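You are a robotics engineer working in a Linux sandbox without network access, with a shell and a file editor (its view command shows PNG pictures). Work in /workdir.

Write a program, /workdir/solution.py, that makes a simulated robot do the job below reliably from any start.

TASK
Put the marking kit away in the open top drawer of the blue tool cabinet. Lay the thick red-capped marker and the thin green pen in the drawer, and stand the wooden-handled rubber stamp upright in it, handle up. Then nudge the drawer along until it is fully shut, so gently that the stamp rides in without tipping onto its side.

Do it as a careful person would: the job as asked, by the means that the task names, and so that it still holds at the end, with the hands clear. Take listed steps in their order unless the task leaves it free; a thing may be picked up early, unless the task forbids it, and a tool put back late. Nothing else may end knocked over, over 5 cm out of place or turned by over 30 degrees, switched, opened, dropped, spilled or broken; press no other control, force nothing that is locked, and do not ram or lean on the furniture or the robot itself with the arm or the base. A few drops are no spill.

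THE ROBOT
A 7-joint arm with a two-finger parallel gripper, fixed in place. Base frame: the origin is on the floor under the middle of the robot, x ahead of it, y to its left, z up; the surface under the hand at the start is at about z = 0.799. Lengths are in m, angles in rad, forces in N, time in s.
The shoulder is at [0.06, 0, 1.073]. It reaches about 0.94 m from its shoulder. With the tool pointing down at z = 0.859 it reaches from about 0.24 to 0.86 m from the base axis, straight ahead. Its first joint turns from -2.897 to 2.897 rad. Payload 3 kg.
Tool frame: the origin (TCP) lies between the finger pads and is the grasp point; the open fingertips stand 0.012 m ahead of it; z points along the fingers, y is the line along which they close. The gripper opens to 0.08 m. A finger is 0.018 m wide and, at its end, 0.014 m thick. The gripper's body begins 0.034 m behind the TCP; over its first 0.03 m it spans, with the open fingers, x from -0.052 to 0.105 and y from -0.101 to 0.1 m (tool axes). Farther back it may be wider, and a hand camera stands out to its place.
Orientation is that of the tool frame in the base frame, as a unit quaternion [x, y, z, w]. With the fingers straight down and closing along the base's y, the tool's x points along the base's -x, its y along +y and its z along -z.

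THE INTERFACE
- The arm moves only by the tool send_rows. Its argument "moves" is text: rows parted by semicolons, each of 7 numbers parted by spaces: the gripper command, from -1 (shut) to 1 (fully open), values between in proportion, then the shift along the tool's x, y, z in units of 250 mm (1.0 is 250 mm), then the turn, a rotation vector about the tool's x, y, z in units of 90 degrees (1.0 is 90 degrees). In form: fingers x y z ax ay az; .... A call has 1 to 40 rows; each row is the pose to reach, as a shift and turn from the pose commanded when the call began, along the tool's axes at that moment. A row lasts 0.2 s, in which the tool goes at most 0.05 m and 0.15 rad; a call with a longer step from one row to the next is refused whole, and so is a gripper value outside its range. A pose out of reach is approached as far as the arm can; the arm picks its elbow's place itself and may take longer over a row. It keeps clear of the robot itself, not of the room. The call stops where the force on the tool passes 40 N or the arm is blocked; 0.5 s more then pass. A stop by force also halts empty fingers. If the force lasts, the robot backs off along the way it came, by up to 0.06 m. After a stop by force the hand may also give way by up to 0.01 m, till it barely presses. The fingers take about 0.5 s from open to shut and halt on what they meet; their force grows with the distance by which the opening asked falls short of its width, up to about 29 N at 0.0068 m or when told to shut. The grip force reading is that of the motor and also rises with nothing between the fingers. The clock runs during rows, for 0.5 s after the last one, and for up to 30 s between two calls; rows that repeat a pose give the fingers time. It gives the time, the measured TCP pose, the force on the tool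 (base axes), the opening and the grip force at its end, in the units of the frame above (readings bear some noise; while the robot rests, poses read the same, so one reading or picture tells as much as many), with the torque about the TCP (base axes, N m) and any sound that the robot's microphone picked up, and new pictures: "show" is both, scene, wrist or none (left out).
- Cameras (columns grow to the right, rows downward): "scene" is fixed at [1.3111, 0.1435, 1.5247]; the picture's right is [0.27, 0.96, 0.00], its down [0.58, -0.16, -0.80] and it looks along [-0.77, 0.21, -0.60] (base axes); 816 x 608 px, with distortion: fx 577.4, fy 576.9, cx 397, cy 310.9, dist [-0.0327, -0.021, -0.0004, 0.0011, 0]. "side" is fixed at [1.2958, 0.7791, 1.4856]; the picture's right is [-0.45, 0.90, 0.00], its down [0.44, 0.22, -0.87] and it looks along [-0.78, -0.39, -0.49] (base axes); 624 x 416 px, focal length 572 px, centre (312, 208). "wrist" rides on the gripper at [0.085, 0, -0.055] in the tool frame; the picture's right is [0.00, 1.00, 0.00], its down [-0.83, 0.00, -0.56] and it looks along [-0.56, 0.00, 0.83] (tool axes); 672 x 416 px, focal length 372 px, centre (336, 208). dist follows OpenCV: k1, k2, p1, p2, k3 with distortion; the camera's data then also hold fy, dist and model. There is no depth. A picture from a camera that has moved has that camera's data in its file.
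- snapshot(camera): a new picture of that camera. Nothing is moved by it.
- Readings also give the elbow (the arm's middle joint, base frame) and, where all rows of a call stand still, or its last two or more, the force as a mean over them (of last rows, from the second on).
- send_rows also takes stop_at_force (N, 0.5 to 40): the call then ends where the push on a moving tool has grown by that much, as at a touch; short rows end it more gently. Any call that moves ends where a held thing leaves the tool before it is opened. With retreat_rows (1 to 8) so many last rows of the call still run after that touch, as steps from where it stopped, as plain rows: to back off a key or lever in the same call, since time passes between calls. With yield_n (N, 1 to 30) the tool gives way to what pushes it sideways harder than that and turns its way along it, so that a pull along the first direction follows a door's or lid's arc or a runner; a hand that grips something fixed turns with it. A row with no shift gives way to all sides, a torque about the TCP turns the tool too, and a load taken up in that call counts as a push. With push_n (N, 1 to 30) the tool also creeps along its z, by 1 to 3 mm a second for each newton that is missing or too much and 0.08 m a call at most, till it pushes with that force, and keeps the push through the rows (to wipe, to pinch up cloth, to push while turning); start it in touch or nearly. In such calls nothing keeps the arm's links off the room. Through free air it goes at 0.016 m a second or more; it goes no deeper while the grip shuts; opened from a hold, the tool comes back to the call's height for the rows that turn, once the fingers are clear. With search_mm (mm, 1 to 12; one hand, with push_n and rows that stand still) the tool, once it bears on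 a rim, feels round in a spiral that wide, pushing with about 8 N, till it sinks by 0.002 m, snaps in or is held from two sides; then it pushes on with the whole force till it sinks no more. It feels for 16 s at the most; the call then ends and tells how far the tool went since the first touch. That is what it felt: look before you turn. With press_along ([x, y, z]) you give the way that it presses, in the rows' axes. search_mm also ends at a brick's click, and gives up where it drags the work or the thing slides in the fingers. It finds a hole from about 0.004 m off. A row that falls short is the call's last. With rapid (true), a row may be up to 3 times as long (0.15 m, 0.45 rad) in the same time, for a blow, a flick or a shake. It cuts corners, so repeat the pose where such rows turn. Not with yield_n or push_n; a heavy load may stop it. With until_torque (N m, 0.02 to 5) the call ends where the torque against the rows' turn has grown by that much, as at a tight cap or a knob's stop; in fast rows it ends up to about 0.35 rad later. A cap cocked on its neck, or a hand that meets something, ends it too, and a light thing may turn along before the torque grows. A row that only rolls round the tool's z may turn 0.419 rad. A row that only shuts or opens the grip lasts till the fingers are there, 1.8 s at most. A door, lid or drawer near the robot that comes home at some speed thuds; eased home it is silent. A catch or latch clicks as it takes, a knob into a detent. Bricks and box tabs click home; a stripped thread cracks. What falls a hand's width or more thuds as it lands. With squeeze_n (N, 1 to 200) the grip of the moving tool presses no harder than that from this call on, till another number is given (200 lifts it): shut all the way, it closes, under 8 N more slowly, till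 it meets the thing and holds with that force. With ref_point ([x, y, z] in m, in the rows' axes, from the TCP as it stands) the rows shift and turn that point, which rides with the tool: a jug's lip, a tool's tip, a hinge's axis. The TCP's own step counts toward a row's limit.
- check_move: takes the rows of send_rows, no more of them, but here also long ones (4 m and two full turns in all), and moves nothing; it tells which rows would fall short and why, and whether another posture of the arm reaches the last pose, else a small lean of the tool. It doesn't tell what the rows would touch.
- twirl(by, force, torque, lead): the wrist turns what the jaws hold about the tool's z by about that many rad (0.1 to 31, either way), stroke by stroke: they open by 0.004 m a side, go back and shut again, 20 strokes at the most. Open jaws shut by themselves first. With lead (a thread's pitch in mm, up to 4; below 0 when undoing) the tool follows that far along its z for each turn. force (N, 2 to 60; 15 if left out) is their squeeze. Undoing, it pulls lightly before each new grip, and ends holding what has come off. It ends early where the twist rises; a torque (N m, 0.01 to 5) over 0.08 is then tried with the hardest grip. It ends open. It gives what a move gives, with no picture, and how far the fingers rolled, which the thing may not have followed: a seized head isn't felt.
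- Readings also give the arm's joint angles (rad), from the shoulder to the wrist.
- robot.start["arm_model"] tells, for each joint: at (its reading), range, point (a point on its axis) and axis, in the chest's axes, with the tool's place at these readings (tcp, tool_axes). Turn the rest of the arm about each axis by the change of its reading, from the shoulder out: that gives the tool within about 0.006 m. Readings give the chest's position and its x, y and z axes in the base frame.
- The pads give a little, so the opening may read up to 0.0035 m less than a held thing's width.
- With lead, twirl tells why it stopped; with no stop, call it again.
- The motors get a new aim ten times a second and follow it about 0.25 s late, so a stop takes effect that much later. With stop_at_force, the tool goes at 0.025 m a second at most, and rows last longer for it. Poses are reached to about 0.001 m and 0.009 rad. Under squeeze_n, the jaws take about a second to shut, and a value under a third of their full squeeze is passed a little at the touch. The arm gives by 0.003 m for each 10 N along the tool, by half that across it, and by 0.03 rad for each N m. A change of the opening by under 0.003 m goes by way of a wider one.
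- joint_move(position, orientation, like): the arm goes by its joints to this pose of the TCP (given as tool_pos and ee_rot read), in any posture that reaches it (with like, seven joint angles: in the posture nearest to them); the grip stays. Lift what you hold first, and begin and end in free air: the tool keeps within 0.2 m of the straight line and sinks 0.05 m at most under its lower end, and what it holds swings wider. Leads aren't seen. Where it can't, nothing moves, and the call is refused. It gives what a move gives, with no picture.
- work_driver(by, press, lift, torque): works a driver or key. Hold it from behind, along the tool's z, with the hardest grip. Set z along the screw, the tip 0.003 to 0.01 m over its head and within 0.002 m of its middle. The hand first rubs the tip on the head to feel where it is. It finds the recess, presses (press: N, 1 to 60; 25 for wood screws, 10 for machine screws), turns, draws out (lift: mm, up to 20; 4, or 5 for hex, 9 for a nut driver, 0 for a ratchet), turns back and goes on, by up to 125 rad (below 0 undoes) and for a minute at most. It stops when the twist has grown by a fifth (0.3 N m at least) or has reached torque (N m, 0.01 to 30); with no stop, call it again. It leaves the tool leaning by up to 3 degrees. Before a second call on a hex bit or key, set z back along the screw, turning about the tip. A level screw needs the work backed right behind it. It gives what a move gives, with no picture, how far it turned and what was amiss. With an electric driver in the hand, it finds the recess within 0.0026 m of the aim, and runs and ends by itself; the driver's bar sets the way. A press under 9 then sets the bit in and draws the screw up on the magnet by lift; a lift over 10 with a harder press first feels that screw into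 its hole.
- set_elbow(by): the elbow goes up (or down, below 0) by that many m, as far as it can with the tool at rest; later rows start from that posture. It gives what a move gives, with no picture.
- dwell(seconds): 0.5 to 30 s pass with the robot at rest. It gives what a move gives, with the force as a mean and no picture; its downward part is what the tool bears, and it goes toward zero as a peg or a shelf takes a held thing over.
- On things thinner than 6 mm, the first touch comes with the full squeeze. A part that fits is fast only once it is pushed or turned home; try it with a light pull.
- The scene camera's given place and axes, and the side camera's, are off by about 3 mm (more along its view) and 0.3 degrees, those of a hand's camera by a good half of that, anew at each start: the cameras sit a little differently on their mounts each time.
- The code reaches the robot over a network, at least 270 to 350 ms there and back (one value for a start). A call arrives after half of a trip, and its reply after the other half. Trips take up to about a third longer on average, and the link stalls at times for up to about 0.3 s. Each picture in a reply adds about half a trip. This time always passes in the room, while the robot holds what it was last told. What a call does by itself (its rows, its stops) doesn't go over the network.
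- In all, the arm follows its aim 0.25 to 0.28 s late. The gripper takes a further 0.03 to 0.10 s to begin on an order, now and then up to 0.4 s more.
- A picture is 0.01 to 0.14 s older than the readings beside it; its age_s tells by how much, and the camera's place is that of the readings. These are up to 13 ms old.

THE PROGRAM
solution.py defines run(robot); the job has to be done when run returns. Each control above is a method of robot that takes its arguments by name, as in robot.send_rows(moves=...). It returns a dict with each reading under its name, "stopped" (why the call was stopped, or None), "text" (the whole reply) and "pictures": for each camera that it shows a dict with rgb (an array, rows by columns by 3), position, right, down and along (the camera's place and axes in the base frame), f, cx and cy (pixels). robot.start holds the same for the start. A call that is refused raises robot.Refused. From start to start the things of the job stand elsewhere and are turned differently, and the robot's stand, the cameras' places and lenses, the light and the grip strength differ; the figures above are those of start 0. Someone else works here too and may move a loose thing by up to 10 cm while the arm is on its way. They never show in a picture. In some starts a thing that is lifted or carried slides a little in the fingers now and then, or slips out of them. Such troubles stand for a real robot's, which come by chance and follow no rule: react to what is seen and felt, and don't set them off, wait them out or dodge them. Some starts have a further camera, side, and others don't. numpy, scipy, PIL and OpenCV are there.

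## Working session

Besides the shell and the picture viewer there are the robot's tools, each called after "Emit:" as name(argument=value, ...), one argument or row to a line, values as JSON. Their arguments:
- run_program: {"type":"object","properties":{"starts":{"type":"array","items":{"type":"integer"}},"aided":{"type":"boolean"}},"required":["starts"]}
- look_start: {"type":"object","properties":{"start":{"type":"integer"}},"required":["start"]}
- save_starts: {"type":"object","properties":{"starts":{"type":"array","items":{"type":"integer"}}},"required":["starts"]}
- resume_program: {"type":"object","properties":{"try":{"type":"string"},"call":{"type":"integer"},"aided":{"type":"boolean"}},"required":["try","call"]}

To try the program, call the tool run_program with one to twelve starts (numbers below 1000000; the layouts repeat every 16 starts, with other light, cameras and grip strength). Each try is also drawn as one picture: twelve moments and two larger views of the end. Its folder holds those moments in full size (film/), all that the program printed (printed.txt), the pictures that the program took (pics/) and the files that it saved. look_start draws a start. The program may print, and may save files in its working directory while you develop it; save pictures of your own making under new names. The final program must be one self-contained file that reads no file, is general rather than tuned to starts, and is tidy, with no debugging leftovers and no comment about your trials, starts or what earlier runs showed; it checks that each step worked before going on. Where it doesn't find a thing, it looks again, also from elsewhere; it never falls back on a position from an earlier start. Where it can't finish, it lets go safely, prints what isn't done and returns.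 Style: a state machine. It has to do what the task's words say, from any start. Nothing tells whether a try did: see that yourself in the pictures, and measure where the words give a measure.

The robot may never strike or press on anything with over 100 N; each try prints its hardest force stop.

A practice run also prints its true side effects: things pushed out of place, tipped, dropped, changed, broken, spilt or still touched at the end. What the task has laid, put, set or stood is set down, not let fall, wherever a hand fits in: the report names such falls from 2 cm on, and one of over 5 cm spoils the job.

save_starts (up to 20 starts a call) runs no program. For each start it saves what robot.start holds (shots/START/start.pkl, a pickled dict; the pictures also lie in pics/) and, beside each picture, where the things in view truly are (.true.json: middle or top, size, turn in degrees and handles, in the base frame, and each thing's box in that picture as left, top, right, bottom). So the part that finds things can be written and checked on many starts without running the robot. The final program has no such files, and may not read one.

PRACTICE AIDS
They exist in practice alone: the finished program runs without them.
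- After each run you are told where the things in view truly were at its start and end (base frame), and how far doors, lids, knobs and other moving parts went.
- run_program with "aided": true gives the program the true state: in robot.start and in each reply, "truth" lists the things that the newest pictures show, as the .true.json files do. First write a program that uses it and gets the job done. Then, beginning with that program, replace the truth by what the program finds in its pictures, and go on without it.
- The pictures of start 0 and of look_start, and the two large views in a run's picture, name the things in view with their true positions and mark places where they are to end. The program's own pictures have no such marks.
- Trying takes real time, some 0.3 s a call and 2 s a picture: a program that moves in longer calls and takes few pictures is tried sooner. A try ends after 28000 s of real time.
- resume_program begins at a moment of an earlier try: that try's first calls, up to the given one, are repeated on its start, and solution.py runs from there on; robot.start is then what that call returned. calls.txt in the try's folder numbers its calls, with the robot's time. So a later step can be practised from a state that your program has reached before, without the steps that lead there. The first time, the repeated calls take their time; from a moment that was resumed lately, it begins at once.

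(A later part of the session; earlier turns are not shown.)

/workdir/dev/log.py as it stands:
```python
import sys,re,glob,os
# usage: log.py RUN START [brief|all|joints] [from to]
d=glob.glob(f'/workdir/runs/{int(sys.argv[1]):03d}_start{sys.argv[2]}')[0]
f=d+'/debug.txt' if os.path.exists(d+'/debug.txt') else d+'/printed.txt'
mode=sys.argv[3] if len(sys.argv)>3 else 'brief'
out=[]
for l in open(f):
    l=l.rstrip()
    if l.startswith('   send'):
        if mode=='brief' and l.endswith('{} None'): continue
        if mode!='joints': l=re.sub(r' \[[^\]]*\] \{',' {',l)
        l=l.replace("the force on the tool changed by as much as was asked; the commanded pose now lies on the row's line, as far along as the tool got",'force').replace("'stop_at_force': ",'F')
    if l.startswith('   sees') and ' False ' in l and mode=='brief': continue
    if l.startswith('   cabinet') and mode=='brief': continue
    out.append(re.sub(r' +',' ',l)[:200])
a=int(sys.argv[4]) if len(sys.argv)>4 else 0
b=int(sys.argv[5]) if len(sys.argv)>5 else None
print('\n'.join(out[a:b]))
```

Emit:
run_program(
  starts=[5008,5009,5010,5011,70004,70005,70006,70007,900008,900009,900010,900011],
)

```text
start 5008: the program ran to its end; ended at 696 s after 322 calls; force stops 0; side effects: none; picture: runs/017_start5008/film.png
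truly, at the start (base frame, m): marker pen middle [0.431, 0.718, 0.969], turned -65.0 degrees; top tool cabinet drawer inside top [0.55, 0.299, 0.799], turned 0.0 degrees; pen middle [0.275, 0.706, 0.965], turned -102.0 degrees; rubber stamp middle [0.434, 0.602, 0.999], turned -72.0 degrees; top tool cabinet drawer middle [0.55, 0.199, 0.841], slid to 0.36 (shut 0.0, open 0.375)
truly, at the end (base frame, m): marker pen middle [0.701, 0.656, 0.808], turned -90.0 degrees; pen middle [0.401, 0.63, 0.804], turned -90.0 degrees; rubber stamp middle [0.49, 0.631, 0.838], turned -90.0 degrees; top tool cabinet drawer middle [0.55, 0.559, 0.841], slid to -0.0 (shut 0.0, open 0.375); lab beaker middle [0.73, 0.56, 1.007], turned 90.0 degrees; polishing cloth middle [0.581, 0.67, 0.961]; second tool cabinet drawer middle [0.55, 0.559, 0.694], slid to 0.0 (shut 0.0, open 0.375)
truly, parts that move: top tool cabinet drawer slides from 0 (shut) to 375 (open) mm: 360 at the start, -0 to 360 on the way, -0 at the end; second tool cabinet drawer slides from 0 (shut) to 375 (open) mm: 0 at the start, 0 to 0 on the way, 0 at the end; third tool cabinet drawer slides from 0 (shut) to 375 (open) mm: 0 at the start, 0 to 0 on the way, 0 at the end
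grip: the pen is not where it was
carry: the move was stopped in row 12: the held thing left the tool; t
carry: the move was stopped in row 4: the held thing left the tool; th
carry: the move was stopped in row 26: the held thing left the tool; t
carry: the move was stopped in row 37: the held thing left the tool; t
grip: the move was stopped in row 5: the held thing left the tool; the
carry: the move was stopped in row 8: the held thing left the tool; th
carry: the move was stopped in row 10: the held thing left the tool; t
The kit is put away and the drawer is shut.

start 5009: the program ran to its end; ended at 289 s after 128 calls; force stops 0; side effects: none; picture: runs/017_start5009/film.png
truly, at the start (base frame, m): marker pen middle [0.809, -0.41, 0.969], turned 158.0 degrees; top tool cabinet drawer inside top [0.299, -0.55, 0.799], turned -90.0 degrees; pen middle [0.576, -0.382, 0.965], turned 109.0 degrees; rubber stamp middle [0.657, -0.442, 0.999], turned -119.0 degrees; top tool cabinet drawer middle [0.199, -0.55, 0.841], slid to 0.36 (shut 0.0, open 0.375)
truly, at the end (base frame, m): marker pen middle [0.63, -0.404, 0.808], turned 0.0 degrees; pen middle [0.629, -0.701, 0.804], turned 180.0 degrees; rubber stamp middle [0.631, -0.551, 0.838], turned -180.0 degrees; top tool cabinet drawer middle [0.559, -0.55, 0.841], slid to -0.0 (shut 0.0, open 0.375); polishing cloth middle [0.67, -0.581, 0.961]; lab beaker middle [0.592, -0.78, 1.007], turned 0.0 degrees; measuring jug middle [0.75, -0.76, 1.032], turned 0.0 degrees; second tool cabinet drawer middle [0.559, -0.55, 0.694], slid to 0.0 (shut 0.0, open 0.375)
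truly, parts that move: top tool cabinet drawer slides from 0 (shut) to 375 (open) mm: 360 at the start, -0 to 360 on the way, -0 at the end; third tool cabinet drawer slides from 0 (shut) to 375 (open) mm: 0 at the start, 0 to 0 on the way, 0 at the end; second tool cabinet drawer slides from 0 (shut) to 375 (open) mm: 0 at the start, 0 to 0 on the way, 0 at the end
carry: the move was stopped in row 13: the held thing left the tool; t
grip: the pen is not where it was
The kit is put away and the drawer is shut.

start 5010: the program ran to its end; ended at 246 s after 100 calls; force stops 0; side effects: none; picture: runs/017_start5010/film.png
truly, at the start (base frame, m): marker pen middle [0.292, 0.614, 0.969], turned -105.0 degrees; top tool cabinet drawer inside top [0.4, 0.349, 0.799], turned 0.0 degrees; pen middle [0.093, 0.627, 0.965], turned -84.0 degrees; rubber stamp middle [0.29, 0.846, 0.999], turned -91.0 degrees; top tool cabinet drawer middle [0.4, 0.249, 0.841], slid to 0.36 (shut 0.0, open 0.375)
truly, at the end (base frame, m): marker pen middle [0.551, 0.676, 0.808], turned -90.0 degrees; pen middle [0.25, 0.762, 0.804], turned -90.0 degrees; rubber stamp middle [0.398, 0.705, 0.838], turned -75.0 degrees; top tool cabinet drawer middle [0.4, 0.609, 0.841], slid to -0.0 (shut 0.0, open 0.375); polishing cloth middle [0.43, 0.72, 0.961]; lab beaker middle [0.63, 0.654, 1.007], turned 90.0 degrees; measuring jug middle [0.61, 0.8, 1.032], turned 90.0 degrees; second tool cabinet drawer middle [0.4, 0.609, 0.694], slid to 0.0 (shut 0.0, open 0.375)
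truly, parts that move: top tool cabinet drawer slides from 0 (shut) to 375 (open) mm: 360 at the start, -0 to 360 on the way, -0 at the end; second tool cabinet drawer slides from 0 (shut) to 375 (open) mm: 0 at the start, 0 to 0 on the way, 0 at the end; third tool cabinet drawer slides from 0 (shut) to 375 (open) mm: 0 at the start, 0 to 0 on the way, 0 at the end
The kit is put away and the drawer is shut.

start 5011: the program ran to its end; ended at 229 s after 91 calls; force stops 0; side effects: none; picture: runs/017_start5011/film.png
truly, at the start (base frame, m): marker pen middle [0.407, 0.686, 0.969], turned -11.0 degrees; top tool cabinet drawer inside top [0.55, 0.399, 0.799], turned 0.0 degrees; pen middle [0.28, 0.619, 0.965], turned 96.0 degrees; rubber stamp middle [0.273, 0.718, 0.999], turned 180.0 degrees; top tool cabinet drawer middle [0.55, 0.299, 0.841], slid to 0.36 (shut 0.0, open 0.375)
truly, at the end (base frame, m): marker pen middle [0.399, 0.724, 0.808], turned -90.0 degrees; pen middle [0.705, 0.724, 0.803], turned 90.0 degrees; rubber stamp middle [0.558, 0.726, 0.838], turned 85.0 degrees; top tool cabinet drawer middle [0.55, 0.659, 0.841], slid to -0.0 (shut 0.0, open 0.375); lab beaker middle [0.726, 0.66, 1.007], turned 90.0 degrees; polishing cloth middle [0.581, 0.77, 0.961]; measuring jug middle [0.76, 0.85, 1.032], turned 90.0 degrees; second tool cabinet drawer middle [0.55, 0.659, 0.694], slid to 0.0 (shut 0.0, open 0.375)
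truly, parts that move: top tool cabinet drawer slides from 0 (shut) to 375 (open) mm: 360 at the start, -0 to 360 on the way, -0 at the end; second tool cabinet drawer slides from 0 (shut) to 375 (open) mm: 0 at the start, 0 to 0 on the way, 0 at the end; third tool cabinet drawer slides from 0 (shut) to 375 (open) mm: 0 at the start, 0 to 0 on the way, 0 at the end
The kit is put away and the drawer is shut.

start 70004: the program ran to its end; ended at 240 s after 90 calls; force stops 0; side effects: none; picture: runs/017_start70004/film.png
truly, at the start (base frame, m): marker pen middle [0.745, 0.213, 0.969], turned -119.0 degrees; top tool cabinet drawer inside top [0.53, -0.178, 0.799], turned -45.0 degrees; pen middle [0.624, 0.152, 0.965], turned -67.0 degrees; rubber stamp middle [0.537, 0.239, 0.999], turned 56.0 degrees; top tool cabinet drawer middle [0.459, -0.248, 0.841], slid to 0.36 (shut 0.0, open 0.375)
truly, at the end (base frame, m): marker pen middle [0.867, -0.053, 0.808], turned -135.0 degrees; pen middle [0.802, 0.008, 0.804], turned -135.0 degrees; rubber stamp middle [0.743, 0.071, 0.838], turned 44.0 degrees; top tool cabinet drawer middle [0.713, 0.006, 0.841], slid to -0.0 (shut 0.0, open 0.375); polishing cloth middle [0.813, 0.063, 0.961]; lab beaker middle [0.903, -0.129, 1.007], turned 45.0 degrees; measuring jug middle [0.997, -0.007, 1.032], turned 45.0 degrees; second tool cabinet drawer middle [0.713, 0.006, 0.694], slid to 0.0 (shut 0.0, open 0.375)
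truly, parts that move: top tool cabinet drawer slides from 0 (shut) to 375 (open) mm: 360 at the start, -0 to 360 on the way, -0 at the end; second tool cabinet drawer slides from 0 (shut) to 375 (open) mm: 0 at the start, 0 to 0 on the way, 0 at the end; third tool cabinet drawer slides from 0 (shut) to 375 (open) mm: 0 at the start, 0 to 0 on the way, 0 at the end
The kit is put away and the drawer is shut.

start 70005: the program ran to its end; ended at 447 s after 179 calls; force stops 0; side effects: none; picture: runs/017_start70005/film.png
truly, at the start (base frame, m): marker pen middle [0.784, 0.445, 0.969], turned 36.0 degrees; top tool cabinet drawer inside top [0.636, 0.141, 0.799], turned -45.0 degrees; pen middle [0.69, 0.563, 0.965], turned -117.0 degrees; rubber stamp middle [0.692, 0.386, 0.999], turned -35.0 degrees; top tool cabinet drawer middle [0.565, 0.07, 0.841], slid to 0.36 (shut 0.0, open 0.375)
truly, at the end (base frame, m): marker pen middle [0.762, 0.479, 0.808], turned -135.0 degrees; rubber stamp middle [0.859, 0.366, 0.838], turned -137.0 degrees; top tool cabinet drawer middle [0.82, 0.324, 0.841], slid to -0.0 (shut 0.0, open 0.375); polishing cloth middle [0.92, 0.381, 0.961]; lab beaker middle [1.025, 0.121, 1.007], turned 45.0 degrees; measuring jug middle [1.103, 0.311, 1.032], turned 45.0 degrees; second tool cabinet drawer middle [0.82, 0.324, 0.694], slid to 0.0 (shut 0.0, open 0.375)
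truly, parts that move: top tool cabinet drawer slides from 0 (shut) to 375 (open) mm: 360 at the start, -0 to 360 on the way, -0 at the end; second tool cabinet drawer slides from 0 (shut) to 375 (open) mm: 0 at the start, 0 to 0 on the way, 0 at the end; third tool cabinet drawer slides from 0 (shut) to 375 (open) mm: 0 at the start, 0 to 0 on the way, 0 at the end
carry: the move was stopped in row 12: the held thing left the tool; t
carry: the move was stopped in row 24: the held thing left the tool; t
The kit is put away and the drawer is shut.

start 70006: the program ran to its end; ended at 265 s after 106 calls; force stops 0; side effects: none; picture: runs/017_start70006/film.png
truly, at the start (base frame, m): marker pen middle [0.197, 0.64, 0.969], turned -72.0 degrees; top tool cabinet drawer inside top [0.45, 0.399, 0.799], turned 0.0 degrees; pen middle [0.177, 0.814, 0.965], turned -92.0 degrees; rubber stamp middle [0.238, 0.871, 0.999], turned -177.0 degrees; top tool cabinet drawer middle [0.45, 0.299, 0.841], slid to 0.36 (shut 0.0, open 0.375)
truly, at the end (base frame, m): marker pen middle [0.597, 0.728, 0.807], turned -90.0 degrees; pen middle [0.305, 0.729, 0.803], turned 61.0 degrees; rubber stamp middle [0.448, 0.729, 0.838], turned 90.0 degrees; top tool cabinet drawer middle [0.45, 0.659, 0.841], slid to -0.0 (shut 0.0, open 0.375); lab beaker middle [0.618, 0.66, 1.007], turned 90.0 degrees; polishing cloth middle [0.481, 0.77, 0.961]; second tool cabinet drawer middle [0.45, 0.659, 0.694], slid to 0.0 (shut 0.0, open 0.375)
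truly, parts that move: top tool cabinet drawer slides from 0 (shut) to 375 (open) mm: 360 at the start, -0 to 360 on the way, -0 at the end; second tool cabinet drawer slides from 0 (shut) to 375 (open) mm: 0 at the start, 0 to 0 on the way, 0 at the end; third tool cabinet drawer slides from 0 (shut) to 375 (open) mm: 0 at the start, 0 to 0 on the way, 0 at the end
The kit is put away and the drawer is shut.

start 70007: the program ran to its end; ended at 254 s after 103 calls; force stops 0; side effects: none; picture: runs/017_start70007/film.png
truly, at the start (base frame, m): marker pen middle [0.778, -0.269, 0.969], turned -76.0 degrees; top tool cabinet drawer inside top [0.349, -0.5, 0.799], turned -90.0 degrees; pen middle [0.584, -0.237, 0.965], turned -2.0 degrees; rubber stamp middle [0.898, -0.222, 0.999], turned -109.0 degrees; top tool cabinet drawer middle [0.249, -0.5, 0.841], slid to 0.36 (shut 0.0, open 0.375)
truly, at the end (base frame, m): pen middle [0.738, -0.353, 0.804], turned 0.0 degrees; rubber stamp middle [0.678, -0.501, 0.838], turned 0.0 degrees; top tool cabinet drawer middle [0.609, -0.5, 0.841], slid to -0.0 (shut 0.0, open 0.375); polishing cloth middle [0.72, -0.531, 0.961]; lab beaker middle [0.64, -0.73, 1.007], turned 0.0 degrees; measuring jug middle [0.8, -0.71, 1.032], turned 0.0 degrees; second tool cabinet drawer middle [0.609, -0.5, 0.694], slid to 0.0 (shut 0.0, open 0.375)
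truly, parts that move: top tool cabinet drawer slides from 0 (shut) to 375 (open) mm: 360 at the start, -0 to 360 on the way, -0 at the end; second tool cabinet drawer slides from 0 (shut) to 375 (open) mm: 0 at the start, 0 to 0 on the way, 0 at the end; third tool cabinet drawer slides from 0 (shut) to 375 (open) mm: 0 at the start, 0 to 0 on the way, 0 at the end
grip: the marker is not where it was
The kit is put away and the drawer is shut.

start 900008: the program ran to its end; ended at 257 s after 109 calls; force stops 0; side effects: none; picture: runs/017_start900008/film.png
truly, at the start (base frame, m): marker pen middle [0.346, 0.604, 0.969], turned -163.0 degrees; top tool cabinet drawer inside top [0.5, 0.249, 0.799], turned 0.0 degrees; pen middle [0.252, 0.551, 0.965], turned 94.0 degrees; rubber stamp middle [0.323, 0.785, 0.999], turned -2.0 degrees; top tool cabinet drawer middle [0.5, 0.149, 0.841], slid to 0.36 (shut 0.0, open 0.375)
truly, at the end (base frame, m): marker pen middle [0.65, 0.577, 0.808], turned -89.0 degrees; pen middle [0.561, 0.574, 0.804], turned 90.0 degrees; rubber stamp middle [0.471, 0.577, 0.838], turned 90.0 degrees; top tool cabinet drawer middle [0.5, 0.509, 0.841], slid to -0.0 (shut 0.0, open 0.375); polishing cloth middle [0.53, 0.62, 0.961]; lab beaker middle [0.73, 0.536, 1.007], turned 90.0 degrees; measuring jug middle [0.71, 0.7, 1.032], turned 90.0 degrees; second tool cabinet drawer middle [0.5, 0.509, 0.694], slid to 0.0 (shut 0.0, open 0.375)
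truly, parts that move: top tool cabinet drawer slides from 0 (shut) to 375 (open) mm: 360 at the start, -0 to 360 on the way, -0 at the end; second tool cabinet drawer slides from 0 (shut) to 375 (open) mm: 0 at the start, 0 to 0 on the way, 0 at the end; third tool cabinet drawer slides from 0 (shut) to 375 (open) mm: 0 at the start, 0 to 0 on the way, 0 at the end
carry: the move was stopped in row 11: the held thing left the tool; t
The kit is put away and the drawer is shut.

start 900009: the program ran to its end; ended at 291 s after 119 calls; force stops 0; side effects: none; picture: runs/017_start900009/film.png
truly, at the start (base frame, m): marker pen middle [0.284, 0.753, 0.969], turned -84.0 degrees; top tool cabinet drawer inside top [0.4, 0.349, 0.799], turned 0.0 degrees; pen middle [0.334, 0.518, 0.965], turned -165.0 degrees; rubber stamp middle [0.247, 0.894, 0.999], turned -36.0 degrees; top tool cabinet drawer middle [0.4, 0.249, 0.841], slid to 0.36 (shut 0.0, open 0.375)
truly, at the end (base frame, m): marker pen middle [0.548, 0.673, 0.808], turned -90.0 degrees; pen middle [0.25, 0.704, 0.804], turned -105.0 degrees; rubber stamp middle [0.399, 0.672, 0.838], turned 89.0 degrees; top tool cabinet drawer middle [0.4, 0.609, 0.841], slid to -0.0 (shut 0.0, open 0.375); polishing cloth middle [0.43, 0.72, 0.961]; lab beaker middle [0.691, 0.61, 1.007], turned 90.0 degrees; measuring jug middle [0.61, 0.8, 1.032], turned 90.0 degrees; second tool cabinet drawer middle [0.4, 0.609, 0.694], slid to 0.0 (shut 0.0, open 0.375)
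truly, parts that move: top tool cabinet drawer slides from 0 (shut) to 375 (open) mm: 360 at the start, -0 to 360 on the way, -0 at the end; second tool cabinet drawer slides from 0 (shut) to 375 (open) mm: 0 at the start, 0 to 0 on the way, 0 at the end; third tool cabinet drawer slides from 0 (shut) to 375 (open) mm: 0 at the start, 0 to 0 on the way, 0 at the end
grip: the marker is not where it was
The kit is put away and the drawer is shut.

start 900010: the program ran to its end; ended at 221 s after 88 calls; force stops 0; side effects: none; picture: runs/017_start900010/film.png
truly, at the start (base frame, m): marker pen middle [0.52, 0.566, 0.969], turned 2.0 degrees; top tool cabinet drawer inside top [0.65, 0.199, 0.799], turned 0.0 degrees; pen middle [0.38, 0.434, 0.965], turned -125.0 degrees; rubber stamp middle [0.494, 0.711, 0.999], turned -149.0 degrees; top tool cabinet drawer middle [0.65, 0.099, 0.841], slid to 0.36 (shut 0.0, open 0.375)
truly, at the end (base frame, m): marker pen middle [0.799, 0.525, 0.808], turned 90.0 degrees; pen middle [0.5, 0.586, 0.804], turned -90.0 degrees; rubber stamp middle [0.646, 0.523, 0.838], turned -90.0 degrees; top tool cabinet drawer middle [0.65, 0.459, 0.841], slid to -0.0 (shut 0.0, open 0.375); polishing cloth middle [0.681, 0.57, 0.961]; lab beaker middle [0.926, 0.46, 1.007], turned 90.0 degrees; measuring jug middle [0.86, 0.65, 1.032], turned 90.0 degrees; second tool cabinet drawer middle [0.65, 0.459, 0.694], slid to 0.0 (shut 0.0, open 0.375)
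truly, parts that move: top tool cabinet drawer slides from 0 (shut) to 375 (open) mm: 360 at the start, -0 to 360 on the way, -0 at the end; second tool cabinet drawer slides from 0 (shut) to 375 (open) mm: 0 at the start, 0 to 0 on the way, 0 at the end; third tool cabinet drawer slides from 0 (shut) to 375 (open) mm: 0 at the start, 0 to 0 on the way, 0 at the end
The kit is put away and the drawer is shut.

start 900011: the program ran to its end; ended at 311 s after 136 calls; force stops 0; side effects: none; picture: runs/017_start900011/film.png
truly, at the start (base frame, m): marker pen middle [0.629, 0.385, 0.969], turned 57.0 degrees; top tool cabinet drawer inside top [0.636, 0.07, 0.799], turned -45.0 degrees; pen middle [0.624, 0.467, 0.965], turned 59.0 degrees; rubber stamp middle [0.816, 0.402, 0.999], turned 143.0 degrees; top tool cabinet drawer middle [0.565, -0.001, 0.841], slid to 0.36 (shut 0.0, open 0.375)
truly, at the end (base frame, m): pen middle [0.765, 0.412, 0.803], turned -136.0 degrees; rubber stamp middle [0.868, 0.299, 0.838], turned -135.0 degrees; top tool cabinet drawer middle [0.819, 0.254, 0.841], slid to -0.0 (shut 0.0, open 0.375); lab beaker middle [0.953, 0.122, 1.007], turned 45.0 degrees; polishing cloth middle [0.919, 0.311, 0.961]; measuring jug middle [1.103, 0.24, 1.032], turned 45.0 degrees; second tool cabinet drawer middle [0.819, 0.254, 0.694], slid to 0.0 (shut 0.0, open 0.375)
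truly, parts that move: top tool cabinet drawer slides from 0 (shut) to 375 (open) mm: 360 at the start, -0 to 360.1 on the way, -0 at the end; second tool cabinet drawer slides from 0 (shut) to 375 (open) mm: 0 at the start, 0 to 0 on the way, 0 at the end; third tool cabinet drawer slides from 0 (shut) to 375 (open) mm: 0 at the start, 0 to 0 on the way, 0 at the end
carry: the move was stopped in row 10: the held thing left the tool; t
carry: the move was stopped in row 6: the held thing left the tool; th
The kit is put away and the drawer is shut.
```

```bash
cd /workdir && ls && cat build.sh && wc -l src/*.py && for s in 70005 70007 900011; do echo == $s; python3 dev/log.py 17 $s brief | tail -12; done
```

```text
__pycache__
build.sh
dev
pics
runs
shots
solution.py
src
src_v1
src_v3
src_v4
src_v5
start0
# sh build.sh [extra dev files...]
cd /workdir && cat src/a_head.py src/b_vision.py src/c_plan.py src/d_job.py "$@" > solution.py && python3 -m py_compile solution.py
  118 src/a_head.py
  459 src/b_vision.py
  493 src/c_plan.py
  512 src/d_job.py
 1582 total
== 70005
INSPECT #163
 sees marker True drawer 0 [0.5071 0.2214 0.808 ] -136 0.52 [0.97 1. ]
 sees pen True drawer 0 [0.7041 0.0132 0.804 ] -110 0.5 [0.94 1. ]
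 sees stamp True drawer 0 [0.604 0.1101 0.863 ] 43 0.47 [0.99 1. ]
NUDGE #166
 send #170 412.6 29 [0.4917, -0.0766, 0.9225] [-1.2, -4.1, -0.5] 0.0001 31.1 {F10} None
 send #171 426.2 40 [0.7182, 0.1524, 0.9239] [-1.9, -4.2, 0.3] 0.0001 31.8 {F10} None
 send #172 431.9 34 [0.7376, 0.1702, 0.9225] [-4.1, -1.3, 0.1] 0.0001 31.8 {F10} stopped in row 24: force heard: click
CONFIRM #174
 send #177 443.8 set_elbow [0.7118, 0.257, 1.0846] [-0.7, 0.1, 0.2] 0.0001 31.6 {'by': 0.02696320881776848} None
 confirm felt 0.0 seen 0.0009999999999996123
PRINT The kit is put away and the drawer is shut.
== 70007
CHOOSE #87
INSPECT #87
 sees marker True drawer 0 [ 0.3158 -0.6524 0.808 ] -180 0.52 [0.96 1. ]
 sees pen True drawer 0 [ 0.3774 -0.3524 0.804 ] -1 0.52 [0.9 1. ]
 sees stamp True drawer 0 [ 0.3169 -0.5013 0.863 ] -180 0.47 [0.98 1. ]
NUDGE #91
 send #95 221.5 29 [0.093, -0.5015, 0.922] [-4.5, 0.6, -0.6] 0.0 25.7 {F10} None
 send #96 235.1 40 [0.4123, -0.5027, 0.922] [-4.9, 1.6, 0.1] 0.0 26.0 {F10} None
 send #97 241.5 33 [0.4408, -0.5016, 0.9216] [-0.3, 1.0, -0.1] 0.0 25.9 {F10} stopped in row 28: force heard: click
CONFIRM #99
 confirm felt 0.0 seen 0.0009999999999996123
PRINT The kit is put away and the drawer is shut.
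== 900011
CHOOSE #120
INSPECT #120
 sees marker True drawer 0 [ 0.7207 -0.0598 0.808 ] 45 0.52 [0.97 1. ]
 sees pen True drawer 0 [0.5114 0.1553 0.804 ] -136 0.52 [0.96 1. ]
 sees stamp True drawer 0 [0.6137 0.0435 0.863 ] -135 0.47 [0.99 1. ]
NUDGE #124
 send #128 277.6 29 [0.4545, -0.1104, 0.9227] [-2.8, -2.6, -3.7] 0.0 25.0 {F10} None
 send #129 291.2 40 [0.6805, 0.1139, 0.9235] [-3.1, -2.5, -1.1] 0.0 25.3 {F10} None
 send #130 297.7 34 [0.702, 0.1348, 0.9246] [-0.3, -0.7, 0.9] 0.0 25.2 {F10} stopped in row 28: force heard: click
CONFIRM #132
 confirm felt 0.0 seen -0.0020000000000003904
PRINT The kit is put away and the drawer is shut.
```

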